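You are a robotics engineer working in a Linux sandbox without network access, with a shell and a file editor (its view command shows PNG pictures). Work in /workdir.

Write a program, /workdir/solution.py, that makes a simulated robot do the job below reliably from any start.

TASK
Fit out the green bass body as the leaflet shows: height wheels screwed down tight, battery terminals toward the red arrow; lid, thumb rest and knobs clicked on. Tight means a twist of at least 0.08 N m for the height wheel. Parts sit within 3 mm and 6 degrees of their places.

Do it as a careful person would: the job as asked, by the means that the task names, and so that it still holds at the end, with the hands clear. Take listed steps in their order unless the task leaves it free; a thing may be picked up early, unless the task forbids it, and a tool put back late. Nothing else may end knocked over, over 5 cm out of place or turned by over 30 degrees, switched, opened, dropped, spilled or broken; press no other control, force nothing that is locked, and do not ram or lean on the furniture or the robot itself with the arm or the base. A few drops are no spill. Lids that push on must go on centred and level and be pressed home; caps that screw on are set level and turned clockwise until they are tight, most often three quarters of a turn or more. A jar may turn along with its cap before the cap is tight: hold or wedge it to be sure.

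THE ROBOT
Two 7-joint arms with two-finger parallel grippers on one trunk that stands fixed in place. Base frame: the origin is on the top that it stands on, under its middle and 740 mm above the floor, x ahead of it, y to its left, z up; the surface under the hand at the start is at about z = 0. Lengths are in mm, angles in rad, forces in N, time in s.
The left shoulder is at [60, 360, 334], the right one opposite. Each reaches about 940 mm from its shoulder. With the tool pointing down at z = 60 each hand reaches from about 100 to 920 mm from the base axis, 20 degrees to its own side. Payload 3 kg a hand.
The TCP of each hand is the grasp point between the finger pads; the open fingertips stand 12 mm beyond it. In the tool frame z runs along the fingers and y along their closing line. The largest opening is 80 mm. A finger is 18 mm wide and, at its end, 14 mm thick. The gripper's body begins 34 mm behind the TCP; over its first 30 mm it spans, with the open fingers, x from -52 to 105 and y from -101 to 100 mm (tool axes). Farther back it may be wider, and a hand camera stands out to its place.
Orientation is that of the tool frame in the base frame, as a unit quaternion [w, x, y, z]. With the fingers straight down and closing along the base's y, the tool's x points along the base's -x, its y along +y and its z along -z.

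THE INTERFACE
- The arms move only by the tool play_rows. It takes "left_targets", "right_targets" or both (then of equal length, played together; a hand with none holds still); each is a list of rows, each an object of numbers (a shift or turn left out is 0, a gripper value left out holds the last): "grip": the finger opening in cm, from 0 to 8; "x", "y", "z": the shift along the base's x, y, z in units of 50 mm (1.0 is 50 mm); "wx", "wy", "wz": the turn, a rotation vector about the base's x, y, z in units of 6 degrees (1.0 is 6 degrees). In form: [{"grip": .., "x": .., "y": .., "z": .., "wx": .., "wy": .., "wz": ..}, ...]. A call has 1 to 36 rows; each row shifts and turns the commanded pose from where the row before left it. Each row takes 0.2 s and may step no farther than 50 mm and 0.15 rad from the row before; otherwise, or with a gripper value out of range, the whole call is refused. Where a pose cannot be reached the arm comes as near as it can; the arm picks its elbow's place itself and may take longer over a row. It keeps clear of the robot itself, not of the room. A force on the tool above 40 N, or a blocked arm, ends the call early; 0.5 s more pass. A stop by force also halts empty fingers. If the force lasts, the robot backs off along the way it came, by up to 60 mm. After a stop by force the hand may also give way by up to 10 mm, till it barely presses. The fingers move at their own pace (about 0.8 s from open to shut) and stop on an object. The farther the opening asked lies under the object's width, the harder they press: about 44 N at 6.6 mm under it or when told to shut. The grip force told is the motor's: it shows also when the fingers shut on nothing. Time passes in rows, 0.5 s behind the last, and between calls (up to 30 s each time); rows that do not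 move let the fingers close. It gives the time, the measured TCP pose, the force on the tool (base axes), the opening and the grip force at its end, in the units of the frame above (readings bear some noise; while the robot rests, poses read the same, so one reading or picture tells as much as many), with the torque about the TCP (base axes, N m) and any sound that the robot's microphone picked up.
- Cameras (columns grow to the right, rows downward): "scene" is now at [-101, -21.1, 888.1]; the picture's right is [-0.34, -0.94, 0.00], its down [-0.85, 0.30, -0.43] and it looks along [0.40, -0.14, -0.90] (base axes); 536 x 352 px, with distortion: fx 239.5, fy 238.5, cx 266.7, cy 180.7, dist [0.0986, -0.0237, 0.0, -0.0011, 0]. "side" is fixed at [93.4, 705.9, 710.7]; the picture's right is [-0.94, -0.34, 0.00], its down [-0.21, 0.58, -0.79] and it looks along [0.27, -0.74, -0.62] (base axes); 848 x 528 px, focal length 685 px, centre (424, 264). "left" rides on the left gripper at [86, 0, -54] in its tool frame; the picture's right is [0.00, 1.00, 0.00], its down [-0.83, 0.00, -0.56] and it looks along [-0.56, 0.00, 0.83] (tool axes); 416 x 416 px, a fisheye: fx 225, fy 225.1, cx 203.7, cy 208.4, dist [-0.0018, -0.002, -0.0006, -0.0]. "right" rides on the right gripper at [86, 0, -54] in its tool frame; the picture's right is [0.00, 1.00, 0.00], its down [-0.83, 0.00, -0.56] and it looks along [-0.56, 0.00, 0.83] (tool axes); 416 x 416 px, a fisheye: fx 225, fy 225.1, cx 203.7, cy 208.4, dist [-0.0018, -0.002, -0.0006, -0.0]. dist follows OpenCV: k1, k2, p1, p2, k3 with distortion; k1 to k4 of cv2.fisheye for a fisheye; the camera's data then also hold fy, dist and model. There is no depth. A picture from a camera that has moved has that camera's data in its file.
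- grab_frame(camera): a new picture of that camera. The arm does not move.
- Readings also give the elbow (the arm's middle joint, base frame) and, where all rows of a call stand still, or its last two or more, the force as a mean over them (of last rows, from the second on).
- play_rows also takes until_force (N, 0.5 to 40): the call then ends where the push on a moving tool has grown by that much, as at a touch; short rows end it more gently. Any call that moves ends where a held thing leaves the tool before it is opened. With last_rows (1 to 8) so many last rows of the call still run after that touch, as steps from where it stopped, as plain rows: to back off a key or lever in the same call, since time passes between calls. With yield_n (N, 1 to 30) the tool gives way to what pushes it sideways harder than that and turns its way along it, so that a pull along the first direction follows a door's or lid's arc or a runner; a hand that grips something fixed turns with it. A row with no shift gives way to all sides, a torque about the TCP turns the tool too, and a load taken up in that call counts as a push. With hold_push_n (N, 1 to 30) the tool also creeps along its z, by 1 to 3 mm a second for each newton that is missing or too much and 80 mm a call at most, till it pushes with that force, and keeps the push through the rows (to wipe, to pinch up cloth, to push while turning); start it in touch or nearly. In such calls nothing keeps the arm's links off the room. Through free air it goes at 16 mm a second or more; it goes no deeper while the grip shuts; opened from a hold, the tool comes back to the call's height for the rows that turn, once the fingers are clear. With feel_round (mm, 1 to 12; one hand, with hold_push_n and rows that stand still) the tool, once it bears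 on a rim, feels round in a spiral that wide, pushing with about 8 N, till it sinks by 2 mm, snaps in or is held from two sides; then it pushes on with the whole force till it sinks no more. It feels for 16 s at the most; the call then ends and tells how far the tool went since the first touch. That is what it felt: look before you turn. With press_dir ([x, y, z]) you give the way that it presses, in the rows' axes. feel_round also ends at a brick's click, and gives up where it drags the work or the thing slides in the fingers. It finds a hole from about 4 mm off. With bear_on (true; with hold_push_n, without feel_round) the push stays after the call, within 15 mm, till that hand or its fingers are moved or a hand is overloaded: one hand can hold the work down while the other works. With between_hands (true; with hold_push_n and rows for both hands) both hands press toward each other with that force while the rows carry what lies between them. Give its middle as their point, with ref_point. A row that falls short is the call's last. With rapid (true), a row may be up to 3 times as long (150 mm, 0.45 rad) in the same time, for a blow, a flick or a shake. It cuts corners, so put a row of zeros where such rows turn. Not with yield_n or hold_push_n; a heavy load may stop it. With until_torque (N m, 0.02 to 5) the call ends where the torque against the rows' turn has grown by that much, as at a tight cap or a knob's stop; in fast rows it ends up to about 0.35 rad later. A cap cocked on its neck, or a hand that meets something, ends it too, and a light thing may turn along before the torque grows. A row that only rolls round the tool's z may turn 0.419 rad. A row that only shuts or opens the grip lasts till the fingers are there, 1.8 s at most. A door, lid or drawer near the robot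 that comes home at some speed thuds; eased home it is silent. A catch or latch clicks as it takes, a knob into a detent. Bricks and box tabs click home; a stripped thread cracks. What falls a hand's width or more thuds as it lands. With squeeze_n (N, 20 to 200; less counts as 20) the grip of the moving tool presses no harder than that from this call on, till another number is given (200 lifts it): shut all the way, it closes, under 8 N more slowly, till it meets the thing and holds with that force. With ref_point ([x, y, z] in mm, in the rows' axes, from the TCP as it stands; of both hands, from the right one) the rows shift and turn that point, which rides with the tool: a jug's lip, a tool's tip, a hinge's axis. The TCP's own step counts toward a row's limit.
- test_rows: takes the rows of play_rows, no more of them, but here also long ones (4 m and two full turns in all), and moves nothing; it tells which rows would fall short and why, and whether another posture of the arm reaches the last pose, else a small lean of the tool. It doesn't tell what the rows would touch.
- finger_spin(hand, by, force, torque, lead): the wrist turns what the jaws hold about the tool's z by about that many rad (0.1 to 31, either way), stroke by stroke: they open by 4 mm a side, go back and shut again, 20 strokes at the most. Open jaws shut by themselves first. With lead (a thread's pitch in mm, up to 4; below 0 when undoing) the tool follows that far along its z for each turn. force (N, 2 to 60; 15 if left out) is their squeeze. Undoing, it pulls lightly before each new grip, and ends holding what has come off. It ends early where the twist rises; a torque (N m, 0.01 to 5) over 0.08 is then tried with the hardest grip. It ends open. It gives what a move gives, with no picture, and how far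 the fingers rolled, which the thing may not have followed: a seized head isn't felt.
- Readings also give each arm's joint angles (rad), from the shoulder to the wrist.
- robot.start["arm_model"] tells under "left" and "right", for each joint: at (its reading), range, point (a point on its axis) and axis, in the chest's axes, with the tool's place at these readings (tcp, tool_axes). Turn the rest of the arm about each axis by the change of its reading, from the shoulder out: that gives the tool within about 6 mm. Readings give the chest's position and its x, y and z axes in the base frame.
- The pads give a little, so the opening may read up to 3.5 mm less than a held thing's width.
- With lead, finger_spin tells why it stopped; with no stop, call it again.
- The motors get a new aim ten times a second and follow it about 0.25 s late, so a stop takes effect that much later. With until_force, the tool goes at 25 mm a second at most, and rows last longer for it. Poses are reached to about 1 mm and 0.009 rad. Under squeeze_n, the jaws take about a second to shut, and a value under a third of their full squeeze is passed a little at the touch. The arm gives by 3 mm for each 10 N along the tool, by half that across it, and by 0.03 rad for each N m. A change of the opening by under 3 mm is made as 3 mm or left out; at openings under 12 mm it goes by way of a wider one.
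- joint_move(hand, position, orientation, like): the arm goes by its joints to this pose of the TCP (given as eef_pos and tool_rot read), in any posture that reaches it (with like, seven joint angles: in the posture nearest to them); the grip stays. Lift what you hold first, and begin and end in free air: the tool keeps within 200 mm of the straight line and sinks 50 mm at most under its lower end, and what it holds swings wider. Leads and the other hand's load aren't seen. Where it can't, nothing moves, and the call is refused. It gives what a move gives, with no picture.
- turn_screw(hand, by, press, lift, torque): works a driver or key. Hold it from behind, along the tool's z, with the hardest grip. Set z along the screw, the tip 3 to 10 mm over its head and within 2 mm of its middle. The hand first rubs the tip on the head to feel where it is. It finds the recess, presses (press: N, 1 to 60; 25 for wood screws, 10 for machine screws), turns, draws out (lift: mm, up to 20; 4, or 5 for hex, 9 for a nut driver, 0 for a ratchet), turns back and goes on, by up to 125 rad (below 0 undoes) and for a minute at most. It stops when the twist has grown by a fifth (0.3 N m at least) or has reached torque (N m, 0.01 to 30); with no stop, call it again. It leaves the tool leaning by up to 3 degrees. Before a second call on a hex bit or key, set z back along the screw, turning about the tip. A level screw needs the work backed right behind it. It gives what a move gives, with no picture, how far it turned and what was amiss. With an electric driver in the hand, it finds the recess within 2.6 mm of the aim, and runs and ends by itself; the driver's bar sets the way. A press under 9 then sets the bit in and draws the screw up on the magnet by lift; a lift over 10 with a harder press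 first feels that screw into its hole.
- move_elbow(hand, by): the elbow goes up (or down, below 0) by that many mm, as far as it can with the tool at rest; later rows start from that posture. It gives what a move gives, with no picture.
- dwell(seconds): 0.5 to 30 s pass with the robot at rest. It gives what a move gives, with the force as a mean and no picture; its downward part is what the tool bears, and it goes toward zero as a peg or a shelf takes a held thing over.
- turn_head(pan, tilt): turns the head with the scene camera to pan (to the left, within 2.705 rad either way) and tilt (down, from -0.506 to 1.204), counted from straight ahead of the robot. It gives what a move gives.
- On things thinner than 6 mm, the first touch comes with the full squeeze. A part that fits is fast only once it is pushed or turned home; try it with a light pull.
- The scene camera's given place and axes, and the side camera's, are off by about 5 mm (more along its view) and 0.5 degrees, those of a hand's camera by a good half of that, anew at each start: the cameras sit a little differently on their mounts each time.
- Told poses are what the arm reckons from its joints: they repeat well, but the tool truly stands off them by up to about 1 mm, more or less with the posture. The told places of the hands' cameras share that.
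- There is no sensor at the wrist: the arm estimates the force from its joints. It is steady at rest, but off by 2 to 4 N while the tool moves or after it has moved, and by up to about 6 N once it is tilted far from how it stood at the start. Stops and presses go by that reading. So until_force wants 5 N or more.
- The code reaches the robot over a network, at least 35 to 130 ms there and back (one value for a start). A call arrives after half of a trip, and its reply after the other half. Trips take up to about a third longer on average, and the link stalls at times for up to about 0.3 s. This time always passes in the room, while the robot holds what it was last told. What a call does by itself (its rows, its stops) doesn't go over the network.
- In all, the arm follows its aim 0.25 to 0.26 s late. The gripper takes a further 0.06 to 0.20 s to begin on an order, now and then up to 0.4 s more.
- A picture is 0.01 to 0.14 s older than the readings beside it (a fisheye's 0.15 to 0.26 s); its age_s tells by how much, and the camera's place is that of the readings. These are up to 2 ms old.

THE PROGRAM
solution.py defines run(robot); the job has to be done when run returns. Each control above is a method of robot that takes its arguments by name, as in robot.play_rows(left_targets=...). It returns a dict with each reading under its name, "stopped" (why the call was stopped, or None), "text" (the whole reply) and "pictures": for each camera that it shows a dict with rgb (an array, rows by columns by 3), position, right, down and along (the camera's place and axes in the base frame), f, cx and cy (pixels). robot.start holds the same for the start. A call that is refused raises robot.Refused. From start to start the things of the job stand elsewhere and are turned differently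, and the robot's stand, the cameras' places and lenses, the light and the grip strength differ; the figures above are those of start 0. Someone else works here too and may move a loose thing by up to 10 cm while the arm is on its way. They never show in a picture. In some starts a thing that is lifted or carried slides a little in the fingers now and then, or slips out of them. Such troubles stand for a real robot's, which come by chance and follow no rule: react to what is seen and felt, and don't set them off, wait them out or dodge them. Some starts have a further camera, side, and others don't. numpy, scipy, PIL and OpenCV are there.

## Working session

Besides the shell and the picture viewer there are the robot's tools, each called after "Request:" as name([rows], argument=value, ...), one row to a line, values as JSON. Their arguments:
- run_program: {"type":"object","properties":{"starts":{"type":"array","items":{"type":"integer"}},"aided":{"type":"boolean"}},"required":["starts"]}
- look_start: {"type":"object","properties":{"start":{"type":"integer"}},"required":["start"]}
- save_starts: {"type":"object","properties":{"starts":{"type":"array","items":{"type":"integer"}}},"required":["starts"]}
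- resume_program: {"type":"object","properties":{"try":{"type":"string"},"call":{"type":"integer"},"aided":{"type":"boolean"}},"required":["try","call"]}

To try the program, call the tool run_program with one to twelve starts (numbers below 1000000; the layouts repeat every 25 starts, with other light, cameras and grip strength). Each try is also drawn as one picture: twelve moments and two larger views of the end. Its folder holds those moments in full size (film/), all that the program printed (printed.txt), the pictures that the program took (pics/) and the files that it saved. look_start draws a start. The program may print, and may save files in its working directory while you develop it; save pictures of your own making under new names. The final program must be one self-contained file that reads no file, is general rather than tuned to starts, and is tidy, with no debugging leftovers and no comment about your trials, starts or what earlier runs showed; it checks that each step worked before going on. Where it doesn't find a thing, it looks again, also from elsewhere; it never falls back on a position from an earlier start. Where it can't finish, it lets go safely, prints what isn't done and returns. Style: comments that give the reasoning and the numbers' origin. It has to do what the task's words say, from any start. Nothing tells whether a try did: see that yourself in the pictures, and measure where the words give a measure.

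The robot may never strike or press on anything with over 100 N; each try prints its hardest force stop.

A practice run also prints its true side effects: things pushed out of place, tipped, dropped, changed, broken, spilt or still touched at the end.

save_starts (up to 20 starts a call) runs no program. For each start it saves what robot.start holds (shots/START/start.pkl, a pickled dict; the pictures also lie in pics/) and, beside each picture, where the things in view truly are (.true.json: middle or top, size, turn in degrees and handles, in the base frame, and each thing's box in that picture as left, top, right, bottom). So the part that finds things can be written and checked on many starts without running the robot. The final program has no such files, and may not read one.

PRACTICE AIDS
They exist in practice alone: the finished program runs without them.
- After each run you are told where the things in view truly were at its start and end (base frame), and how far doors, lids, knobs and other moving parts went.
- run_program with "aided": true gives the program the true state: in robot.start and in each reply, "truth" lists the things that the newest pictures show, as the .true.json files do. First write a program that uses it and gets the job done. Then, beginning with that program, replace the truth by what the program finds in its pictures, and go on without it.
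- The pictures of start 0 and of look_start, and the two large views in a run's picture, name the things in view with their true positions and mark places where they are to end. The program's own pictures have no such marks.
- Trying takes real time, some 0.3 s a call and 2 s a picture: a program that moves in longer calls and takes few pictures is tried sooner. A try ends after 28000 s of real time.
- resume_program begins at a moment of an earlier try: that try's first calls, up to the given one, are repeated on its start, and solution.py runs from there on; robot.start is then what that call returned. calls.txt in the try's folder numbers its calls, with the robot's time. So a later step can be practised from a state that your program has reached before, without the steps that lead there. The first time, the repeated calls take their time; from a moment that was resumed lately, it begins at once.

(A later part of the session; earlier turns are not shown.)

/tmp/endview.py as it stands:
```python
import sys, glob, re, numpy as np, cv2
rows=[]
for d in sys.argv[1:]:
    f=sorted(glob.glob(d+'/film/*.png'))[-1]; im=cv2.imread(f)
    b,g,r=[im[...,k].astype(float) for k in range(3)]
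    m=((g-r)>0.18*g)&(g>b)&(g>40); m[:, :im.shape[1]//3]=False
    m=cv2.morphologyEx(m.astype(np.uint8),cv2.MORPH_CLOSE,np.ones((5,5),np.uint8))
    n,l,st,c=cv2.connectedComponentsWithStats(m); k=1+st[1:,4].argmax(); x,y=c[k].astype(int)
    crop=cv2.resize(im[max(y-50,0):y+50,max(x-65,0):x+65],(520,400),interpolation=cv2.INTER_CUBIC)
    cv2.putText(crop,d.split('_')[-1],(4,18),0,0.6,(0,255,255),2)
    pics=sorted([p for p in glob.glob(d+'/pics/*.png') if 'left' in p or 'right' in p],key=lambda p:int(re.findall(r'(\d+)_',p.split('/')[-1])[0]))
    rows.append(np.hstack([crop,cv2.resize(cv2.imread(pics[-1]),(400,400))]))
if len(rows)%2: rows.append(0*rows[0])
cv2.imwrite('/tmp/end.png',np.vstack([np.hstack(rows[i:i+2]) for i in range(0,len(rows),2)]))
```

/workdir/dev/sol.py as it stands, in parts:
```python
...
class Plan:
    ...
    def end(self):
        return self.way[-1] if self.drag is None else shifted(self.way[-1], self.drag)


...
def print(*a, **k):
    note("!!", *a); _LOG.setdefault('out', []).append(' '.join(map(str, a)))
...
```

Request:
run_program(starts=[344,338,342,400,401,402,403,404,405,406,407,408])

```text
start 344: the program ran to its end; ended at 1598 s after 954 calls; force stops 0; side effects: none; picture: runs/036_start344/film.png
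truly, at the start (base frame, mm): pickup pad middle [191.0, -270.0, 6.0], turned 21.0 degrees; soapbar pickup middle [605.0, -400.0, 10.0], turned -99.0 degrees; pickup pad middle [370.0, -290.0, 6.0], turned -95.0 degrees; soapbar pickup middle [370.0, -354.0, 10.0], turned 86.0 degrees; bridge bar middle [388.0, 382.0, 6.0], turned -121.0 degrees; saddle middle [340.0, 577.0, 8.0], turned -154.0 degrees; saddle middle [556.0, 565.0, 8.0], turned -155.0 degrees; saddle middle [535.0, 425.0, 8.0], turned 38.0 degrees; saddle middle [507.0, 364.0, 8.0], turned -79.0 degrees; tailpiece middle [637.0, 363.0, 7.0], turned -158.0 degrees; nine-volt battery middle [114.0, -236.0, 9.0], turned -11.0 degrees; height wheel middle [136.0, 209.0, 4.0], turned 63.0 degrees; height wheel middle [487.0, 526.0, 4.0], turned -40.0 degrees; battery lid middle [262.0, -386.0, 7.0], turned -21.0 degrees; wooden thumb rest middle [363.0, 507.0, 8.0], turned -172.0 degrees; black knurled knob middle [125.0, 254.0, 9.0], turned -153.0 degrees
truly, at the end (base frame, mm): pickup pad middle [375.0, 25.0, 32.0], turned 90.0 degrees; soapbar pickup middle [374.0, 127.0, 47.0], turned -89.0 degrees; pickup pad middle [374.0, 126.0, 32.0], turned -88.0 degrees; soapbar pickup middle [375.0, 25.0, 47.0], turned 90.0 degrees; bridge bar middle [374.0, 197.0, 59.0], turned -89.0 degrees; saddle middle [364.0, 197.0, 67.0], turned 91.0 degrees; saddle middle [383.0, 196.0, 67.0], turned 91.0 degrees; saddle middle [403.0, 197.0, 67.0], turned 90.0 degrees; saddle middle [346.0, 196.0, 67.0], turned -89.0 degrees; tailpiece middle [374.0, 253.0, 52.0], turned -90.0 degrees; nine-volt battery middle [477.0, 180.0, 35.0], turned -90.0 degrees; height wheel middle [328.0, 197.0, 49.0], turned -57.0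 degrees; height wheel middle [420.0, 197.0, 49.0], turned -99.0 degrees; battery lid middle [478.0, 180.0, 51.0], turned 90.0 degrees; wooden thumb rest middle [453.0, 75.0, 53.0], turned 90.0 degrees; black knurled knob middle [254.0, 190.0, 56.0], turned -179.0 degrees
done 19 troubles 3 sim 1598.0 real 2441 ['lid: no clear way for the left arm', 'black knob: the black knob slipped out of the left hand']

start 338: the program ran to its end; ended at 1191 s after 747 calls; force stops 0; side effects: none; picture: runs/036_start338/film.png
truly, at the start (base frame, mm): pickup pad middle [665.0, -505.0, 6.0], turned 3.0 degrees; soapbar pickup middle [484.0, -580.0, 10.0], turned -54.0 degrees; pickup pad middle [433.0, -479.0, 6.0], turned -120.0 degrees; soapbar pickup middle [334.0, -615.0, 10.0], turned -29.0 degrees; bridge bar middle [607.0, 264.0, 6.0], turned 70.0 degrees; saddle middle [295.0, 132.0, 8.0], turned -178.0 degrees; saddle middle [219.0, 93.0, 8.0], turned -21.0 degrees; saddle middle [471.0, 158.0, 8.0], turned 34.0 degrees; saddle middle [515.0, 144.0, 8.0], turned -45.0 degrees; tailpiece middle [457.0, 199.0, 7.0], turned 87.0 degrees; nine-volt battery middle [326.0, -463.0, 9.0], turned -18.0 degrees; height wheel middle [137.0, -66.0, 4.0], turned -94.0 degrees; height wheel middle [606.0, 75.0, 4.0], turned -98.0 degrees; battery lid middle [238.0, -596.0, 7.0], turned -100.0 degrees; wooden thumb rest middle [203.0, 170.0, 8.0], turned -142.0 degrees; black knurled knob middle [407.0, 307.0, 9.0], turned 104.0 degrees
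truly, at the end (base frame, mm): soapbar pickup middle [374.0, -123.0, 47.0], turned 90.0 degrees; pickup pad middle [375.0, -123.0, 32.0], turned -90.0 degrees; soapbar pickup middle [374.0, -225.0, 47.0], turned -90.0 degrees; bridge bar middle [374.0, -53.0, 59.0], turned 90.0 degrees; saddle middle [384.0, -53.0, 67.0], turned 90.0 degrees; saddle middle [402.0, -53.0, 67.0], turned -90.0 degrees; saddle middle [364.0, -53.0, 67.0], turned 90.0 degrees; saddle middle [345.0, -53.0, 67.0], turned -90.0 degrees; tailpiece middle [374.0, 3.0, 52.0], turned 90.0 degrees; nine-volt battery middle [478.0, -69.0, 35.0], turned -90.0 degrees; height wheel middle [420.0, -53.0, 49.0], turned -94.0 degrees; height wheel middle [328.0, -53.0, 49.0], turned -99.0 degrees; battery lid middle [478.0, -70.0, 51.0], turned 90.0 degrees; wooden thumb rest middle [452.0, -175.0, 53.0], turned -90.0 degrees; black knurled knob middle [276.0, -17.0, 56.0], turned 74.0 degrees; black knurled knob middle [254.0, -60.0, 56.0], turned 29.0 degrees
done 19 troubles 1 sim 1191.4 real 1957 ['tailpiece: the tailpiece is no longer where it was']

start 342: the program ran to its end; ended at 1364 s after 864 calls; force stops 0; side effects: none; picture: runs/036_start342/film.png
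truly, at the start (base frame, mm): pickup pad middle [299.0, -317.0, 6.0], turned -74.0 degrees; soapbar pickup middle [318.0, -494.0, 10.0], turned 65.0 degrees; pickup pad middle [380.0, -401.0, 6.0], turned -99.0 degrees; soapbar pickup middle [485.0, -414.0, 10.0], turned 166.0 degrees; bridge bar middle [210.0, 261.0, 6.0], turned 124.0 degrees; saddle middle [410.0, 411.0, 8.0], turned 45.0 degrees; saddle middle [345.0, 356.0, 8.0], turned -49.0 degrees; saddle middle [332.0, 276.0, 8.0], turned -170.0 degrees; saddle middle [598.0, 233.0, 8.0], turned 112.0 degrees; tailpiece middle [393.0, 304.0, 7.0], turned 15.0 degrees; nine-volt battery middle [264.0, -390.0, 9.0], turned -25.0 degrees; height wheel middle [204.0, 345.0, 4.0], turned 87.0 degrees; height wheel middle [503.0, 281.0, 4.0], turned -158.0 degrees; battery lid middle [171.0, -420.0, 7.0], turned 121.0 degrees; wooden thumb rest middle [281.0, 436.0, 8.0], turned -71.0 degrees; black knurled knob middle [554.0, 299.0, 9.0], turned 102.0 degrees
truly, at the end (base frame, mm): pickup pad middle [375.0, -75.0, 32.0], turned 90.0 degrees; soapbar pickup middle [375.0, -75.0, 47.0], turned 90.0 degrees; pickup pad middle [374.0, 27.0, 32.0], turned -90.0 degrees; soapbar pickup middle [375.0, 27.0, 47.0], turned -90.0 degrees; bridge bar middle [374.0, 98.0, 59.0], turned 90.0 degrees; saddle middle [346.0, 97.0, 67.0], turned 90.0 degrees; saddle middle [384.0, 98.0, 67.0], turned 90.0 degrees; saddle middle [365.0, 98.0, 67.0], turned 90.0 degrees; saddle middle [402.0, 98.0, 67.0], turned 90.0 degrees; tailpiece middle [375.0, 153.0, 52.0], turned 90.0 degrees; nine-volt battery middle [478.0, 80.0, 35.0], turned -90.0 degrees; height wheel middle [328.0, 97.0, 49.0], turned 29.0 degrees; height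 wheel middle [420.0, 97.0, 49.0], turned 160.0 degrees; battery lid middle [478.0, 80.0, 51.0], turned 90.0 degrees; wooden thumb rest middle [453.0, -25.0, 53.0], turned 90.0 degrees; black knurled knob middle [276.0, 133.0, 56.0], turned 41.0 degrees
done 19 troubles 2 sim 1363.8 real 2174 ['battery: no clear way for the left arm', 'battery: joint_move was refused: it found no way there; nothing moved']

start 400: the program ran to its end; ended at 1271 s after 802 calls; force stops 0; side effects: none; picture: runs/036_start400/film.png
truly, at the start (base frame, mm): pickup pad middle [111.0, -560.0, 6.0], turned -48.0 degrees; soapbar pickup middle [494.0, -656.0, 10.0], turned 120.0 degrees; pickup pad middle [393.0, -483.0, 6.0], turned -70.0 degrees; soapbar pickup middle [548.0, -553.0, 10.0], turned -176.0 degrees; bridge bar middle [311.0, 108.0, 6.0], turned -90.0 degrees; saddle middle [404.0, 283.0, 8.0], turned 54.0 degrees; saddle middle [178.0, 139.0, 8.0], turned -108.0 degrees; saddle middle [222.0, 207.0, 8.0], turned 177.0 degrees; saddle middle [440.0, 300.0, 8.0], turned -49.0 degrees; tailpiece middle [322.0, 199.0, 7.0], turned 58.0 degrees; nine-volt battery middle [395.0, -660.0, 9.0], turned -96.0 degrees; height wheel middle [134.0, 272.0, 4.0], turned 54.0 degrees; height wheel middle [628.0, 190.0, 4.0], turned -132.0 degrees; battery lid middle [221.0, -481.0, 7.0], turned -97.0 degrees; wooden thumb rest middle [418.0, 116.0, 8.0], turned 130.0 degrees; black knurled knob middle [584.0, 97.0, 9.0], turned -138.0 degrees
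truly, at the end (base frame, mm): pickup pad middle [325.0, -224.0, 32.0], turned 90.0 degrees; soapbar pickup middle [325.0, -224.0, 47.0], turned -90.0 degrees; pickup pad middle [324.0, -122.0, 32.0], turned -90.0 degrees; soapbar pickup middle [325.0, -123.0, 47.0], turned -90.0 degrees; bridge bar middle [324.0, -53.0, 59.0], turned -90.0 degrees; saddle middle [314.0, -53.0, 67.0], turned 90.0 degrees; saddle middle [333.0, -53.0, 67.0], turned -90.0 degrees; saddle middle [352.0, -53.0, 67.0], turned 90.0 degrees; saddle middle [295.0, -53.0, 67.0], turned -90.0 degrees; tailpiece middle [324.0, 4.0, 52.0], turned 90.0 degrees; nine-volt battery middle [428.0, -69.0, 35.0], turned -90.0 degrees; height wheel middle [278.0, -52.0, 49.0], turned 24.0 degrees; height wheel middle [370.0, -52.0, 49.0], turned -161.0 degrees; battery lid middle [428.0, -69.0, 51.0], turned 90.0 degrees; wooden thumb rest middle [402.0, -174.0, 53.0], turned 90.0 degrees; black knurled knob middle [204.0, -60.0, 56.0], turned 163.0 degrees
done 19 troubles 1 sim 1270.9 real 2106 ["black knob: the left arm can't get down to the black knob that way"]

start 401: the program ran to its end; ended at 1296 s after 816 calls; force stops 0; side effects: none; picture: runs/036_start401/film.png
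truly, at the start (base frame, mm): pickup pad middle [239.0, -439.0, 6.0], turned -4.0 degrees; soapbar pickup middle [598.0, -404.0, 10.0], turned -120.0 degrees; pickup pad middle [434.0, -517.0, 6.0], turned -62.0 degrees; soapbar pickup middle [557.0, -544.0, 10.0], turned 97.0 degrees; bridge bar middle [441.0, 179.0, 6.0], turned 79.0 degrees; saddle middle [644.0, 250.0, 8.0], turned -163.0 degrees; saddle middle [544.0, 142.0, 8.0], turned 128.0 degrees; saddle middle [113.0, 83.0, 8.0], turned -119.0 degrees; saddle middle [369.0, 303.0, 8.0], turned 109.0 degrees; tailpiece middle [226.0, 195.0, 7.0], turned -86.0 degrees; nine-volt battery middle [143.0, -466.0, 9.0], turned 141.0 degrees; height wheel middle [63.0, -55.0, 4.0], turned 109.0 degrees; height wheel middle [317.0, 180.0, 4.0], turned 73.0 degrees; battery lid middle [386.0, -410.0, 7.0], turned 86.0 degrees; wooden thumb rest middle [455.0, 289.0, 8.0], turned -75.0 degrees; black knurled knob middle [560.0, 315.0, 9.0], turned 101.0 degrees
truly, at the end (base frame, mm): pickup pad middle [325.0, -175.0, 32.0], turned 90.0 degrees; soapbar pickup middle [325.0, -175.0, 47.0], turned -90.0 degrees; pickup pad middle [324.0, -73.0, 32.0], turned 90.0 degrees; soapbar pickup middle [325.0, -73.0, 47.0], turned 90.0 degrees; bridge bar middle [324.0, -3.0, 59.0], turned 90.0 degrees; saddle middle [314.0, -3.0, 67.0], turned 89.0 degrees; saddle middle [333.0, -3.0, 67.0], turned 88.0 degrees; saddle middle [352.0, -3.0, 67.0], turned -91.0 degrees; saddle middle [295.0, -3.0, 67.0], turned 89.0 degrees; tailpiece middle [324.0, 53.0, 52.0], turned -90.0 degrees; nine-volt battery middle [428.0, -21.0, 35.0], turned -90.0 degrees; height wheel middle [278.0, -3.0, 49.0], turned 51.0 degrees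; height wheel middle [370.0, -3.0, 49.0], turned 45.0 degrees; battery lid middle [428.0, -20.0, 51.0], turned 90.0 degrees; wooden thumb rest middle [402.0, -125.0, 53.0], turned -89.0 degrees; black knurled knob middle [226.0, 33.0, 56.0], turned 42.0 degrees
done 19 troubles 3 sim 1295.9 real 2031 ['bridge: the bridge slipped out of the left hand', 'saddle: no clear way for the left arm']

start 402: the program ran to its end; ended at 1429 s after 865 calls; force stops 0; side effects: none; picture: runs/036_start402/film.png
truly, at the start (base frame, mm): pickup pad middle [510.0, -354.0, 6.0], turned 111.0 degrees; soapbar pickup middle [240.0, -315.0, 10.0], turned 63.0 degrees; pickup pad middle [264.0, -218.0, 6.0], turned -83.0 degrees; soapbar pickup middle [671.0, -286.0, 10.0], turned -10.0 degrees; bridge bar middle [346.0, 437.0, 6.0], turned 77.0 degrees; saddle middle [449.0, 531.0, 8.0], turned -124.0 degrees; saddle middle [471.0, 428.0, 8.0], turned -174.0 degrees; saddle middle [507.0, 500.0, 8.0], turned 36.0 degrees; saddle middle [341.0, 551.0, 8.0], turned -64.0 degrees; tailpiece middle [119.0, 195.0, 7.0], turned -145.0 degrees; nine-volt battery middle [466.0, -231.0, 9.0], turned 41.0 degrees; height wheel middle [640.0, 370.0, 4.0], turned 167.0 degrees; height wheel middle [588.0, 386.0, 4.0], turned 116.0 degrees; battery lid middle [123.0, -186.0, 7.0], turned -14.0 degrees; wooden thumb rest middle [691.0, 384.0, 8.0], turned 82.0 degrees; black knurled knob middle [414.0, 620.0, 9.0], turned 76.0 degrees
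truly, at the end (base frame, mm): pickup pad middle [374.0, 127.0, 32.0], turned 90.0 degrees; soapbar pickup middle [374.0, 127.0, 47.0], turned 90.0 degrees; pickup pad middle [375.0, 25.0, 32.0], turned -90.0 degrees; soapbar pickup middle [374.0, 25.0, 47.0], turned 90.0 degrees; bridge bar middle [374.0, 196.0, 59.0], turned 90.0 degrees; saddle middle [383.0, 196.0, 67.0], turned -90.0 degrees; saddle middle [365.0, 196.0, 67.0], turned 90.0 degrees; saddle middle [403.0, 196.0, 67.0], turned -90.0 degrees; saddle middle [346.0, 196.0, 67.0], turned -90.0 degrees; tailpiece middle [373.0, 253.0, 52.0], turned -90.0 degrees; nine-volt battery middle [478.0, 180.0, 35.0], turned -90.0 degrees; height wheel middle [328.0, 197.0, 49.0], turned -135.0 degrees; height wheel middle [420.0, 197.0, 49.0], turned 87.0 degrees; battery lid middle [478.0, 180.0, 51.0], turned 91.0 degrees; wooden thumb rest middle [452.0, 75.0, 53.0], turned -90.0 degrees; black knurled knob middle [254.0, 189.0, 56.0], turned 108.0 degrees
done 19 troubles 1 sim 1429.2 real 2232 ['height wheel: the height wheel is no longer where it was']

start 403: the program ran to its end; ended at 1452 s after 870 calls; force stops 1, the hardest at 40 N; side effects: none; picture: runs/036_start403/film.png
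truly, at the start (base frame, mm): pickup pad middle [608.0, -469.0, 6.0], turned 35.0 degrees; soapbar pickup middle [457.0, -649.0, 10.0], turned 99.0 degrees; pickup pad middle [310.0, -517.0, 6.0], turned -80.0 degrees; soapbar pickup middle [84.0, -484.0, 10.0], turned -71.0 degrees; bridge bar middle [337.0, 137.0, 6.0], turned 164.0 degrees; saddle middle [526.0, 328.0, 8.0], turned -109.0 degrees; saddle middle [321.0, 317.0, 8.0], turned 73.0 degrees; saddle middle [479.0, 136.0, 8.0], turned -161.0 degrees; saddle middle [211.0, 194.0, 8.0], turned -83.0 degrees; tailpiece middle [598.0, 119.0, 7.0], turned -153.0 degrees; nine-volt battery middle [410.0, -480.0, 9.0], turned -93.0 degrees; height wheel middle [535.0, 146.0, 4.0], turned -139.0 degrees; height wheel middle [544.0, 240.0, 4.0], turned -125.0 degrees; battery lid middle [324.0, -604.0, 7.0], turned -116.0 degrees; wooden thumb rest middle [421.0, 196.0, 8.0], turned -94.0 degrees; black knurled knob middle [372.0, 232.0, 9.0], turned -170.0 degrees
truly, at the end (base frame, mm): soapbar pickup middle [324.0, -123.0, 47.0], turned 90.0 degrees; pickup pad middle [324.0, -123.0, 32.0], turned -90.0 degrees; soapbar pickup middle [324.0, -225.0, 47.0], turned -90.0 degrees; bridge bar middle [323.0, -53.0, 59.0], turned 90.0 degrees; saddle middle [314.0, -53.0, 67.0], turned -90.0 degrees; saddle middle [352.0, -52.0, 67.0], turned 91.0 degrees; saddle middle [295.0, -53.0, 67.0], turned 90.0 degrees; saddle middle [333.0, -52.0, 67.0], turned -90.0 degrees; tailpiece middle [324.0, 3.0, 52.0], turned -90.0 degrees; nine-volt battery middle [429.0, -70.0, 35.0], turned -90.0 degrees; height wheel middle [278.0, -53.0, 49.0], turned 118.0 degrees; height wheel middle [370.0, -53.0, 49.0], turned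 -157.0 degrees; battery lid middle [428.0, -70.0, 51.0], turned -90.0 degrees; wooden thumb rest middle [402.0, -175.0, 53.0], turned -90.0 degrees; black knurled knob middle [226.0, -17.0, 56.0], turned -170.0 degrees; black knurled knob middle [204.0, -60.0, 56.0], turned 96.0 degrees
done 19 troubles 1 sim 1451.7 real 2262 ['height wheel: the height wheel slipped out of the left hand']

start 404: the program ran to its end; ended at 1526 s after 958 calls; force stops 0; side effects: none; picture: runs/036_start404/film.png
truly, at the start (base frame, mm): pickup pad middle [408.0, -430.0, 6.0], turned -111.0 degrees; soapbar pickup middle [407.0, -524.0, 10.0], turned 35.0 degrees; pickup pad middle [305.0, -468.0, 6.0], turned -117.0 degrees; soapbar pickup middle [128.0, -509.0, 10.0], turned 7.0 degrees; bridge bar middle [399.0, 158.0, 6.0], turned -94.0 degrees; saddle middle [283.0, 315.0, 8.0], turned 88.0 degrees; saddle middle [64.0, 117.0, 8.0], turned 22.0 degrees; saddle middle [246.0, 164.0, 8.0], turned -6.0 degrees; saddle middle [320.0, 357.0, 8.0], turned 168.0 degrees; tailpiece middle [541.0, 181.0, 7.0], turned 175.0 degrees; nine-volt battery middle [186.0, -618.0, 9.0], turned 122.0 degrees; height wheel middle [229.0, 217.0, 4.0], turned 49.0 degrees; height wheel middle [232.0, 280.0, 4.0], turned -116.0 degrees; battery lid middle [317.0, -563.0, 7.0], turned 111.0 degrees; wooden thumb rest middle [421.0, 258.0, 8.0], turned -173.0 degrees; black knurled knob middle [295.0, 212.0, 9.0], turned 87.0 degrees
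truly, at the end (base frame, mm): pickup pad middle [275.0, -73.0, 32.0], turned 90.0 degrees; soapbar pickup middle [275.0, -73.0, 47.0], turned 90.0 degrees; pickup pad middle [276.0, -174.0, 32.0], turned 90.0 degrees; soapbar pickup middle [275.0, -175.0, 47.0], turned -90.0 degrees; bridge bar middle [274.0, -3.0, 59.0], turned -90.0 degrees; saddle middle [264.0, -3.0, 67.0], turned 90.0 degrees; saddle middle [302.0, -4.0, 67.0], turned 90.0 degrees; saddle middle [245.0, -3.0, 67.0], turned -89.0 degrees; saddle middle [284.0, -3.0, 67.0], turned -90.0 degrees; tailpiece middle [275.0, 53.0, 52.0], turned 90.0 degrees; nine-volt battery middle [379.0, -21.0, 35.0], turned -90.0 degrees; height wheel middle [320.0, -3.0, 49.0], turned 49.0 degrees; height wheel middle [228.0, -3.0, 49.0], turned 95.0 degrees; battery lid middle [378.0, -20.0, 51.0], turned -90.0 degrees; wooden thumb rest middle [353.0, -125.0, 53.0], turned 90.0 degrees; black knurled knob middle [176.0, 33.0, 56.0], turned 148.0 degrees
done 19 troubles 2 sim 1526.2 real 2342 ['saddle: joint_move was refused: it found no way there; nothing moved', 'saddle: the saddle is no longer where it was']

start 405: the program ran to its end; ended at 1451 s after 921 calls; force stops 0; side effects: none; picture: runs/036_start405/film.png
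truly, at the start (base frame, mm): pickup pad middle [146.0, -248.0, 6.0], turned 31.0 degrees; soapbar pickup middle [650.0, -377.0, 10.0], turned 157.0 degrees; pickup pad middle [346.0, -261.0, 6.0], turned -127.0 degrees; soapbar pickup middle [434.0, -401.0, 10.0], turned -104.0 degrees; bridge bar middle [347.0, 512.0, 6.0], turned -166.0 degrees; saddle middle [496.0, 500.0, 8.0], turned 77.0 degrees; saddle middle [197.0, 492.0, 8.0], turned 155.0 degrees; saddle middle [230.0, 513.0, 8.0], turned -80.0 degrees; saddle middle [540.0, 531.0, 8.0], turned -18.0 degrees; tailpiece middle [506.0, 392.0, 7.0], turned -70.0 degrees; nine-volt battery middle [564.0, -213.0, 9.0], turned 134.0 degrees; height wheel middle [544.0, 483.0, 4.0], turned 142.0 degrees; height wheel middle [293.0, 399.0, 4.0], turned -99.0 degrees; battery lid middle [317.0, -418.0, 7.0], turned -1.0 degrees; wooden thumb rest middle [686.0, 432.0, 8.0], turned -93.0 degrees; black knurled knob middle [617.0, 378.0, 9.0], turned -108.0 degrees
truly, at the end (base frame, mm): soapbar pickup middle [375.0, 25.0, 47.0], turned -90.0 degrees; pickup pad middle [374.0, 126.0, 32.0], turned -90.0 degrees; soapbar pickup middle [375.0, 127.0, 47.0], turned -90.0 degrees; bridge bar middle [374.0, 198.0, 59.0], turned 90.0 degrees; saddle middle [365.0, 198.0, 67.0], turned 90.0 degrees; saddle middle [403.0, 198.0, 67.0], turned 90.0 degrees; saddle middle [383.0, 198.0, 67.0], turned -90.0 degrees; saddle middle [346.0, 198.0, 67.0], turned -90.0 degrees; tailpiece middle [374.0, 253.0, 52.0], turned -90.0 degrees; nine-volt battery middle [478.0, 179.0, 35.0], turned -90.0 degrees; height wheel middle [420.0, 197.0, 49.0], turned 83.0 degrees; height wheel middle [328.0, 197.0, 49.0], turned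 -101.0 degrees; battery lid middle [478.0, 180.0, 51.0], turned 90.0 degrees; wooden thumb rest middle [453.0, 75.0, 53.0], turned -90.0 degrees; black knurled knob middle [254.0, 190.0, 56.0], turned 12.0 degrees; black knurled knob middle [276.0, 233.0, 56.0], turned -173.0 degrees
done 19 troubles 0 sim 1450.9 real 2226 []

start 406: the program ran to its end; ended at 1323 s after 818 calls; force stops 0; side effects: none; picture: runs/036_start406/film.png
truly, at the start (base frame, mm): pickup pad middle [194.0, -225.0, 6.0], turned 42.0 degrees; soapbar pickup middle [514.0, -236.0, 10.0], turned 79.0 degrees; pickup pad middle [346.0, -226.0, 6.0], turned -90.0 degrees; soapbar pickup middle [604.0, -377.0, 10.0], turned 64.0 degrees; bridge bar middle [431.0, 349.0, 6.0], turned 118.0 degrees; saddle middle [290.0, 366.0, 8.0], turned -168.0 degrees; saddle middle [287.0, 400.0, 8.0], turned -178.0 degrees; saddle middle [214.0, 471.0, 8.0], turned -122.0 degrees; saddle middle [524.0, 458.0, 8.0], turned 172.0 degrees; tailpiece middle [654.0, 487.0, 7.0], turned 76.0 degrees; nine-volt battery middle [278.0, -319.0, 9.0], turned 55.0 degrees; height wheel middle [316.0, 327.0, 4.0], turned 88.0 degrees; height wheel middle [425.0, 500.0, 4.0], turned 66.0 degrees; battery lid middle [367.0, -368.0, 7.0], turned -38.0 degrees; wooden thumb rest middle [435.0, 419.0, 8.0], turned -9.0 degrees; black knurled knob middle [446.0, 594.0, 9.0], turned 120.0 degrees
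truly, at the end (base frame, mm): pickup pad middle [376.0, 25.0, 32.0], turned 90.0 degrees; soapbar pickup middle [375.0, 127.0, 47.0], turned 90.0 degrees; pickup pad middle [375.0, 126.0, 32.0], turned -90.0 degrees; soapbar pickup middle [375.0, 25.0, 47.0], turned 90.0 degrees; bridge bar middle [375.0, 197.0, 59.0], turned -90.0 degrees; saddle middle [385.0, 197.0, 67.0], turned 90.0 degrees; saddle middle [365.0, 196.0, 67.0], turned 91.0 degrees; saddle middle [403.0, 196.0, 67.0], turned -89.0 degrees; saddle middle [347.0, 196.0, 67.0], turned 90.0 degrees; tailpiece middle [375.0, 253.0, 52.0], turned 90.0 degrees; nine-volt battery middle [478.0, 178.0, 35.0], turned -90.0 degrees; height wheel middle [329.0, 197.0, 49.0], turned 28.0 degrees; height wheel middle [421.0, 197.0, 49.0], turned 6.0 degrees; battery lid middle [479.0, 180.0, 51.0], turned 90.0 degrees; wooden thumb rest middle [453.0, 75.0, 53.0], turned -90.0 degrees; black knurled knob middle [277.0, 233.0, 56.0], turned -30.0 degrees
done 19 troubles 0 sim 1322.8 real 2163 []

start 407: the program ran to its end; ended at 1418 s after 870 calls; force stops 0; side effects: none; picture: runs/036_start407/film.png
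truly, at the start (base frame, mm): pickup pad middle [304.0, -591.0, 6.0], turned 101.0 degrees; soapbar pickup middle [98.0, -501.0, 10.0], turned -101.0 degrees; pickup pad middle [270.0, -525.0, 6.0], turned -95.0 degrees; soapbar pickup middle [466.0, -565.0, 10.0], turned 1.0 degrees; bridge bar middle [401.0, 116.0, 6.0], turned -78.0 degrees; saddle middle [269.0, 293.0, 8.0], turned 24.0 degrees; saddle middle [439.0, 268.0, 8.0], turned 119.0 degrees; saddle middle [602.0, 90.0, 8.0], turned 91.0 degrees; saddle middle [558.0, 120.0, 8.0], turned 49.0 degrees; tailpiece middle [551.0, 239.0, 7.0], turned 39.0 degrees; nine-volt battery middle [125.0, -654.0, 9.0], turned 121.0 degrees; height wheel middle [102.0, -16.0, 4.0], turned -110.0 degrees; height wheel middle [180.0, 174.0, 4.0], turned 131.0 degrees; battery lid middle [604.0, -513.0, 7.0], turned -133.0 degrees; wooden thumb rest middle [241.0, 131.0, 8.0], turned -60.0 degrees; black knurled knob middle [300.0, 125.0, 9.0], turned 97.0 degrees
truly, at the end (base frame, mm): pickup pad middle [325.0, -122.0, 32.0], turned 90.0 degrees; soapbar pickup middle [325.0, -225.0, 47.0], turned -90.0 degrees; pickup pad middle [325.0, -225.0, 32.0], turned -91.0 degrees; soapbar pickup middle [325.0, -123.0, 47.0], turned 90.0 degrees; bridge bar middle [325.0, -52.0, 59.0], turned -90.0 degrees; saddle middle [335.0, -53.0, 67.0], turned -91.0 degrees; saddle middle [297.0, -52.0, 67.0], turned 90.0 degrees; saddle middle [353.0, -52.0, 67.0], turned 90.0 degrees; saddle middle [316.0, -52.0, 67.0], turned 90.0 degrees; tailpiece middle [325.0, 4.0, 52.0], turned 90.0 degrees; nine-volt battery middle [429.0, -71.0, 35.0], turned -90.0 degrees; height wheel middle [279.0, -53.0, 49.0], turned -111.0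 degrees; height wheel middle [371.0, -53.0, 49.0], turned 100.0 degrees; battery lid middle [429.0, -70.0, 51.0], turned 90.0 degrees; wooden thumb rest middle [403.0, -175.0, 53.0], turned -90.0 degrees; black knurled knob middle [205.0, -60.0, 56.0], turned 67.0 degrees
done 19 troubles 2 sim 1417.5 real 2126 ['pickup: the pickup slipped out of the right hand', 'pickup: the pickup slipped out of the right hand']

start 408: the program ran to its end; ended at 1186 s after 709 calls; force stops 0; side effects: none; picture: runs/036_start408/film.png
truly, at the start (base frame, mm): pickup pad middle [379.0, -417.0, 6.0], turned -112.0 degrees; soapbar pickup middle [647.0, -577.0, 10.0], turned 144.0 degrees; pickup pad middle [254.0, -501.0, 6.0], turned -102.0 degrees; soapbar pickup middle [534.0, -573.0, 10.0], turned -156.0 degrees; bridge bar middle [373.0, 171.0, 6.0], turned -55.0 degrees; saddle middle [283.0, 264.0, 8.0], turned -20.0 degrees; saddle middle [325.0, 247.0, 8.0], turned 123.0 degrees; saddle middle [267.0, 187.0, 8.0], turned 27.0 degrees; saddle middle [522.0, 307.0, 8.0], turned -49.0 degrees; tailpiece middle [525.0, 238.0, 7.0], turned -95.0 degrees; nine-volt battery middle [164.0, -444.0, 9.0], turned 77.0 degrees; height wheel middle [557.0, 160.0, 4.0], turned -98.0 degrees; height wheel middle [478.0, 127.0, 4.0], turned -139.0 degrees; battery lid middle [399.0, -599.0, 7.0], turned -113.0 degrees; wooden thumb rest middle [475.0, 192.0, 8.0], turned -177.0 degrees; black knurled knob middle [473.0, 368.0, 9.0], turned 177.0 degrees
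truly, at the end (base frame, mm): pickup pad middle [375.0, -175.0, 32.0], turned -91.0 degrees; soapbar pickup middle [375.0, -73.0, 47.0], turned -90.0 degrees; pickup pad middle [375.0, -73.0, 32.0], turned 90.0 degrees; soapbar pickup middle [375.0, -175.0, 47.0], turned -90.0 degrees; bridge bar middle [375.0, -3.0, 59.0], turned -90.0 degrees; saddle middle [404.0, -3.0, 67.0], turned -90.0 degrees; saddle middle [366.0, -3.0, 67.0], turned 90.0 degrees; saddle middle [385.0, -3.0, 67.0], turned 89.0 degrees; saddle middle [346.0, -3.0, 67.0], turned -90.0 degrees; tailpiece middle [374.0, 53.0, 52.0], turned -90.0 degrees; nine-volt battery middle [478.0, -20.0, 35.0], turned -90.0 degrees; height wheel middle [420.0, -3.0, 49.0], turned -128.0 degrees; height wheel middle [328.0, -3.0, 49.0], turned -139.0 degrees; battery lid middle [478.0, -20.0, 51.0], turned -89.0 degrees; wooden thumb rest middle [453.0, -125.0, 53.0], turned 90.0 degrees; black knurled knob middle [276.0, 33.0, 56.0], turned 148.0 degrees
done 19 troubles 1 sim 1186.2 real 1929 ['pickup: the pickup is no longer where it was']
```

```bash
cd /workdir; for d in runs/036_*; do echo "== $d"; grep -E "STOP|!!|RESYNC|SLID|met " $d/notes.txt | cut -c1-260; done; echo; grep -h "press \[" runs/036_*/notes.txt | python3 -c "
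import sys,ast,collections,re
L=[]
for l in sys.stdin:
    t=ast.literal_eval(l[l.index('press ')+6:l.rindex(']')+1]); ok='True' in l
    L.append((t[-1][3],max(max(abs(a[1]),abs(a[2])) for a in t),len(t),ok))
print(sorted(collections.Counter((f,ok) for f,s,n,ok in L).items())); print(sorted(collections.Counter(s for f,s,n,ok in L).items()))"
```

```text
== runs/036_start338
[472 t=860 s80] STOP play_rows right joints allow a turn about the tool's z of: [4.014, -3.316] | the right tool went since the first touch: [0.0, -0.5, 0.2] | stopped in row 1 (right hand): it sank and bears again, or is held from two sides; the commanded pos
[472 t=860 s80] RESYNC [ 0.19 -1.32 -4.3 ]
[498 t=885 s82] !! tailpiece: the tailpiece is no longer where it was
[734 t=1177 s114] STOP play_rows left joints allow a turn about the tool's z of: [5.585, -1.571] | the left tool went since the first touch: [-0.5, 0.0, 0.0] | stopped in row 1 (left hand): it sank and bears again, or is held from two sides; the commanded pose
[734 t=1177 s114] RESYNC [-1.3  -0.14 -7.9 ]
== runs/036_start342
[372 t=753 s61] SLID saddle 3.31
[404 t=801 s66] STOP play_rows left joints allow a turn about the tool's z of: [2.094, -5.236] | the left tool went since the first touch: [-2.4, 1.7, -4.8] | stopped in row 1 (left hand): it sank and bears again, or is held from two sides; the commanded pose 
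[404 t=801 s66] RESYNC [-1.75  1.2  -5.  ]
[556 t=977 s87] !! battery: no clear way for the left arm
[596 t=1027 s90] !! battery: joint_move was refused: it found no way there; nothing moved
[800 t=1285 s113] SLID chrome knob 1.47
== runs/036_start344
[215 t=327 s41] STOP play_rows right joints allow a turn about the tool's z of: [2.618, -4.363] | stopped in row 4 (right hand): the held thing left the tool; the commanded pose is now the measured one
[215 t=327 s41] RESYNC [-0.46  0.44 -0.29]
[215 t=327 s41] !! pickup: the pickup slipped out of the right hand
[415 t=890 s68] STOP play_rows left joints allow a turn about the tool's z of: [4.887, -1.571] | the left tool went since the first touch: [0.3, 0.1, -0.7] | stopped in row 1 (left hand): it sank and bears again, or is held from two sides; the commanded pose i
[415 t=890 s68] RESYNC [ 0.24 -0.15 -1.  ]
[419 t=896 s69] SLID bridge 2.99
[554 t=1062 s94] STOP play_rows left joints allow a turn about the tool's z of: [3.491, -3.84] | the left tool went since the first touch: [-0.5, 0.1, 0.1] | stopped in row 1 (left hand): it sank and bears again, or is held from two sides; the commanded pose i
[554 t=1062 s94] RESYNC [-0.57  0.2  -4.8 ]
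[656 t=1185 s105] !! lid: no clear way for the left arm
[721 t=1275 s111] STOP joint_move stopped (left hand): the held thing left the tool; the commanded pose is now the measured one
[721 t=1275 s111] !! black knob: the black knob slipped out of the left hand
== runs/036_start400
[434 t=823 s71] STOP play_rows right joints allow a turn about the tool's z of: [2.094, -5.236] | the right tool went since the first touch: [-1.7, -1.1, 0.1] | stopped in row 1 (right hand): it sank and bears again, or is held from two sides; the commanded po
[434 t=823 s71] RESYNC [-1.79 -0.65 -3.7 ]
[598 t=1007 s95] !! black knob: the left arm can't get down to the black knob that way
[624 t=1038 s99] STOP play_rows right joints allow a turn about the tool's z of: [2.269, -5.061] | the right tool went since the first touch: [-0.1, -0.3, -7.6] | stopped in row 1 (right hand): it sank and bears again, or is held from two sides; the commanded 
[624 t=1038 s99] RESYNC [-0.48 -0.17 -8.7 ]
[730 t=1170 s109] SLID chrome knob 1.38
[790 t=1257 s114] STOP play_rows left joints allow a turn about the tool's z of: [3.84, -3.142] | the left tool went since the first touch: [0.5, 2.3, -9.7] | stopped in row 1 (left hand): it sank and bears again, or is held from two sides; the commanded pose 
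[790 t=1257 s114] RESYNC [  0.43   1.93 -10.  ]
== runs/036_start401
[154 t=221 s33] !! pickup: the pickup slipped out of the right hand
[355 t=734 s60] STOP play_rows left joints allow a turn about the tool's z of: [1.571, -5.76] | stopped in row 4 (left hand): the held thing left the tool; the commanded pose is now the measured one
[355 t=734 s60] RESYNC [-0.44  0.14 -0.59]
[355 t=734 s60] !! bridge: the bridge slipped out of the left hand
[389 t=770 s68] SLID bridge 1.63
[511 t=910 s86] !! saddle: no clear way for the left arm
[552 t=966 s91] SLID saddle 4.96
[779 t=1254 s122] STOP play_rows right joints allow a turn about the tool's z of: [4.189, -3.316] | the right tool went since the first touch: [0.7, -0.4, -0.2] | stopped in row 1 (right hand): it sank and bears again, or is held from two sides; the commanded 
[779 t=1254 s122] RESYNC [ 1.49 -1.33 -8.8 ]
== runs/036_start402
[303 t=563 s51] !! height wheel: the height wheel is no longer where it was
[823 t=1380 s118] STOP play_rows right joints allow a turn about the tool's z of: [1.571, -5.585] | the right tool went since the first touch: [-0.2, -0.6, 0.2] | stopped in row 1 (right hand): it sank and bears again, or is held from two sides; the commanded 
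[823 t=1380 s118] RESYNC [-0.76 -0.22 -7.6 ]
== runs/036_start403
[105 t=172 s26] STOP play_rows right joints allow a turn about the tool's z of: [3.84, -4.014] | stops so far: 1, the hardest at 40 N | stopped in row 1 (right hand): the force on the tool passed its limit at 40 N (the readings are from after the stop); the co
[312 t=585 s54] STOP joint_move stops so far: 1, the hardest at 40 N | stopped (left hand): the held thing left the tool; the commanded pose is now the measured one
[312 t=585 s54] !! height wheel: the height wheel slipped out of the left hand
[474 t=921 s80] STOP play_rows left joints allow a turn about the tool's z of: [2.269, -4.887] | the left tool went since the first touch: [-1.9, 0.8, 0.0] | stops so far: 1, the hardest at 40 N | stopped in row 1 (left hand): it sank and bears again, or is he
[474 t=921 s80] RESYNC [-1.74  0.76 -4.  ]
[714 t=1230 s117] STOP play_rows left joints allow a turn about the tool's z of: [4.014, -3.316] | the left tool went since the first touch: [-0.4, 0.2, 0.3] | stops so far: 1, the hardest at 40 N | stopped in row 1 (left hand): it sank and bears again, or is 
[714 t=1230 s117] RESYNC [-0.56  0.18 -7.2 ]
[746 t=1272 s121] STOP play_rows left joints allow a turn about the tool's z of: [3.84, -3.316] | the left tool went since the first touch: [-0.4, 0.0, 0.0] | stops so far: 1, the hardest at 40 N | stopped in row 1 (left hand): it sank and bears again, or is h
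[746 t=1272 s121] RESYNC [-0.31  0.35 -9.2 ]
[800 t=1346 s126] SLID chrome knob 1.31
[855 t=1424 s131] SLID chrome knob 2.19
[858 t=1437 s131] STOP play_rows left joints allow a turn about the tool's z of: [5.061, -1.92] | the left tool went since the first touch: [-0.3, 0.0, 0.0] | stops so far: 1, the hardest at 40 N | stopped in row 1 (left hand): it sank and bears again, or is h
[858 t=1437 s131] RESYNC [-0.91  0.   -8.3 ]
== runs/036_start404
[388 t=690 s66] STOP play_rows left joints allow a turn about the tool's z of: [3.316, -4.014] | the left tool went since the first touch: [-0.2, -0.1, -0.2] | stopped in row 1 (left hand): it sank and bears again, or is held from two sides; the commanded pose
[388 t=690 s66] RESYNC [ -0.39  -0.35 -18.  ]
[518 t=968 s84] !! saddle: joint_move was refused: it found no way there; nothing moved
[538 t=993 s86] !! saddle: the saddle is no longer where it was
[628 t=1110 s98] STOP play_rows right joints allow a turn about the tool's z of: [1.92, -5.411] | the right tool went since the first touch: [-2.4, -0.9, 0.1] | stopped in row 1 (right hand): it sank and bears again, or is held from two sides; the commanded po
[628 t=1110 s98] RESYNC [-2.64 -0.57 -4.2 ]
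[889 t=1429 s135] SLID chrome knob 1.47
[892 t=1440 s135] STOP play_rows right joints allow a turn about the tool's z of: [1.222, -4.712] | the right tool went since the first touch: [0.0, -0.5, 0.2] | stopped in row 1 (right hand): it sank and bears again, or is held from two sides; the commanded p
[892 t=1440 s135] RESYNC [-0.27 -0.24 -7.4 ]
[945 t=1508 s140] SLID chrome knob 1.60
== runs/036_start405
[909 t=1438 s125] STOP play_rows right joints allow a turn about the tool's z of: [1.92, -5.236] | the right tool went since the first touch: [-0.8, -0.9, -8.8] | stopped in row 1 (right hand): it sank and bears again, or is held from two sides; the commanded 
[909 t=1438 s125] RESYNC [-1.03 -0.72 -9.  ]
== runs/036_start406
== runs/036_start407
[158 t=235 s35] STOP play_rows right joints allow a turn about the tool's z of: [1.745, -5.585] | stopped in row 4 (right hand): the held thing left the tool; the commanded pose is now the measured one
[158 t=235 s35] RESYNC [ 0.05 -0.05 -0.06]
[158 t=235 s35] !! pickup: the pickup slipped out of the right hand
[237 t=339 s48] STOP joint_move stopped (right hand): the held thing left the tool; the commanded pose is now the measured one
[237 t=339 s48] !! pickup: the pickup slipped out of the right hand
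[456 t=879 s78] SLID saddle 2.21
[483 t=911 s83] SLID saddle 1.38
[796 t=1308 s126] SLID chrome knob 1.33
== runs/036_start408
[144 t=220 s32] !! pickup: the pickup is no longer where it was
[638 t=1090 s105] STOP play_rows left joints allow a turn about the tool's z of: [4.189, -3.142] | the left tool went since the first touch: [-0.2, 0.7, -8.8] | stopped in row 1 (left hand): it sank and bears again, or is held from two sides; the commanded pos
[638 t=1090 s105] RESYNC [-0.3   0.64 -8.7 ]
[671 t=1136 s109] STOP play_rows right joints allow a turn about the tool's z of: [4.538, -2.793] | the right tool went since the first touch: [0.2, -0.6, 0.1] | stopped in row 1 (right hand): it sank and bears again, or is held from two sides; the commanded p
[671 t=1136 s109] RESYNC [ 0.62 -0.73 -7.7 ]
[702 t=1178 s113] STOP play_rows right joints allow a turn about the tool's z of: [4.363, -2.967] | the right tool went since the first touch: [-0.2, -0.4, 0.2] | stopped in row 1 (right hand): it sank and bears again, or is held from two sides; the commanded 
[702 t=1178 s113] RESYNC [-0.14 -0.08 -7.8 ]

[((7, True), 1), ((8, True), 1), ((9, True), 1), ((10, True), 4), ((12, True), 7), ((13, True), 2), ((14, True), 2), ((15, True), 7), ((16, True), 11), ((17, True), 6), ((18, True), 8), ((19, True), 2), ((20, True), 6), ((21, True), 5), ((22, True), 2), ((23, True), 4), ((24, True), 1), ((25, True), 1), ((26, True), 1)]
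[(2, 8), (3, 15), (4, 21), (5, 15), (6, 9), (7, 2), (8, 2)]
```

```bash
cd /workdir; sed -n 99,112p runs/036_start403/spy.txt | cut -c1-330; grep -E "^\[(9|10|11)[0-9] " runs/036_start403/notes.txt | cut -c1-200; python3 /tmp/endview.py runs/036_start344 runs/036_start338 runs/036_start342 runs/036_start400 runs/036_start401 runs/036_start402; cp /tmp/end.png /tmp/endA.png; python3 /tmp/endview.py runs/036_start40{3,4,5,6,7,8}; python3 -c "
import cv2,numpy as np
a=cv2.imread('/tmp/endA.png');b=cv2.imread('/tmp/end.png')
t=[im[r*400:(r+1)*400,c*920:c*920+520] for im in (a,b) for r in range(3) for c in range(2)]
cv2.imwrite('/tmp/end12.png',cv2.resize(np.vstack([np.hstack(t[i:i+4]) for i in (0,4,8)]),None,fx=.75,fy=.75,interpolation=cv2.INTER_AREA))"
```

```text
99 t=164.4 grab_frame {'camera': 'right'} ->  
100 t=164.4 test_rows {'right_targets': '9 rows {"x": -0.242, "y": -0.044, "wx": -0.0, "wy": 0.001, "wz": 0.003}'} ->  every row is in reach
101 t=166.8 play_rows {'right_targets': '6 rows {"x": -0.326, "y": -0.058, "wx": -0.0, "wy": 0.001, "wz": 0.002, "grip": 4.6}'} -> pos [310.7, -517.2, 33.4] F [1.2, 1.4, 0.3] w 46.0 g 0.1 right joints allow a turn about the tool's z of: [3.665, -3.84]
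102 t=168.0 dwell {'seconds': 0.6} -> pos [310.8, -517.4, 33.4] F [0.6, 1.6, 0.3] w 46.0 g 0.1 
103 t=168.0 grab_frame {'camera': 'right'} ->  
104 t=170.4 play_rows {'right_targets': '7 rows {"z": -0.07}', 'until_force': 10} -> pos [310.8, -517.5, 15.8] F [2.3, -0.4, -0.4] w 46.0 g 0.0 right joints allow a turn about the tool's z of: [3.84, -4.014]
105 t=172.1 play_rows {'right_targets': '1 rows {}', 'squeeze_n': 20} -> pos [310.7, -517.0, 16.7] F [1.6, 1.6, -0.2] w 27.2 g 17.2 right joints allow a turn about the tool's z of: [3.84, -4.014] | stops so far: 1, the hardest at 40 N | stopped in row 1 (right hand): the force on the tool passed its limit at 40 N (the readings a
106 t=173.0 play_rows {'right_targets': '1 rows {}', 'squeeze_n': 20} -> pos [310.5, -516.9, 16.7] F [1.5, 1.3, 0.3] w 26.8 g 20.2 right joints allow a turn about the tool's z of: [3.84, -4.014] | stops so far: 1, the hardest at 40 N
107 t=174.5 play_rows {'right_targets': '4 rows {"z": 0.224}'} -> pos [310.5, -517.7, 61.0] F [1.6, 0.2, -1.8] w 26.8 g 20.5 right joints allow a turn about the tool's z of: [2.793, -1.222] | stops so far: 1, the hardest at 40 N
108 t=176.2 joint_move {'hand': 'right', 'position': [408.09, -483.85, 75.14], 'orientation': [-0.0, -0.07, 1.0, 0.0], 'like': [-0.82, 0.13, 0.42, 2.81, -0.23, 0.23, -0.31]} -> pos [408.0, -483.4, 75.1] F [-0.3, 0.0, -0.9] w 26.8 g 19.9 dq 0.03 stops so far: 1, the hardest at 40 N
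109 t=178.0 joint_move {'hand': 'right', 'position': [443.51, -307.13, 97.05], 'orientation': [-0.0, -0.03, 1.0, -0.01], 'like': [-0.23, 0.07, 0.34, 2.76, -0.11, 0.32, 0.16]} -> pos [443.2, -306.8, 97.2] F [0.3, 0.4, -1.3] w 26.8 g 20.4 dq 0.02 stops so far: 1, the hardest at 40 N
110 t=179.7 joint_move {'hand': 'right', 'position': [385.34, -122.66, 122.14], 'orientation': [-0.0, -0.0, 1.0, 0.0], 'like': [0.34, 0.01, 0.28, 2.72, -0.0, 0.41, 0.63]} -> pos [385.0, -122.3, 122.2] F [0.7, 0.2, -0.2] w 26.8 g 20.0 dq 0.30 stops so far: 1, the hardest at 40 N
111 t=179.7 test_rows {'right_targets': '7 rows {"x": -0.4}'} ->  every row is in reach
112 t=181.1 dwell {'seconds': 0.6} -> pos [385.3, -122.8, 122.1] F [0.6, 0.0, -0.3] w 26.8 g 20.3 stops so far: 1, the hardest at 40 N
[93 t=127 s24] == 0 pad things 19
[95 t=127 s24] plan pad [ 310. -518.] right plain cost 1.6 yaw 10 lean 0 open 46
[99 t=164 s25] find_again pad 1.60 [ 0.08 -0.17] 0.04
[103 t=168 s26] find_again pad 1.64 [0.17 0.22] 0.01
[105 t=172 s26] STOP play_rows right joints allow a turn about the tool's z of: [3.84, -4.014] | stops so far: 1, the hardest at 40 N | stopped in row 1 (right hand): the force on the tool passed its 
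[106 t=173 s26] grip pad 26.80 20.20
[113 t=181 s27] body [ 0.12 -0.16  0.05] 0.85
[115 t=186 s27] down -0.08 [ 0.05 -0.11] [1.4 0.2 0.6] False
[115 t=186 s27] in at [ 0.05 -0.11] yaw -0.02
```

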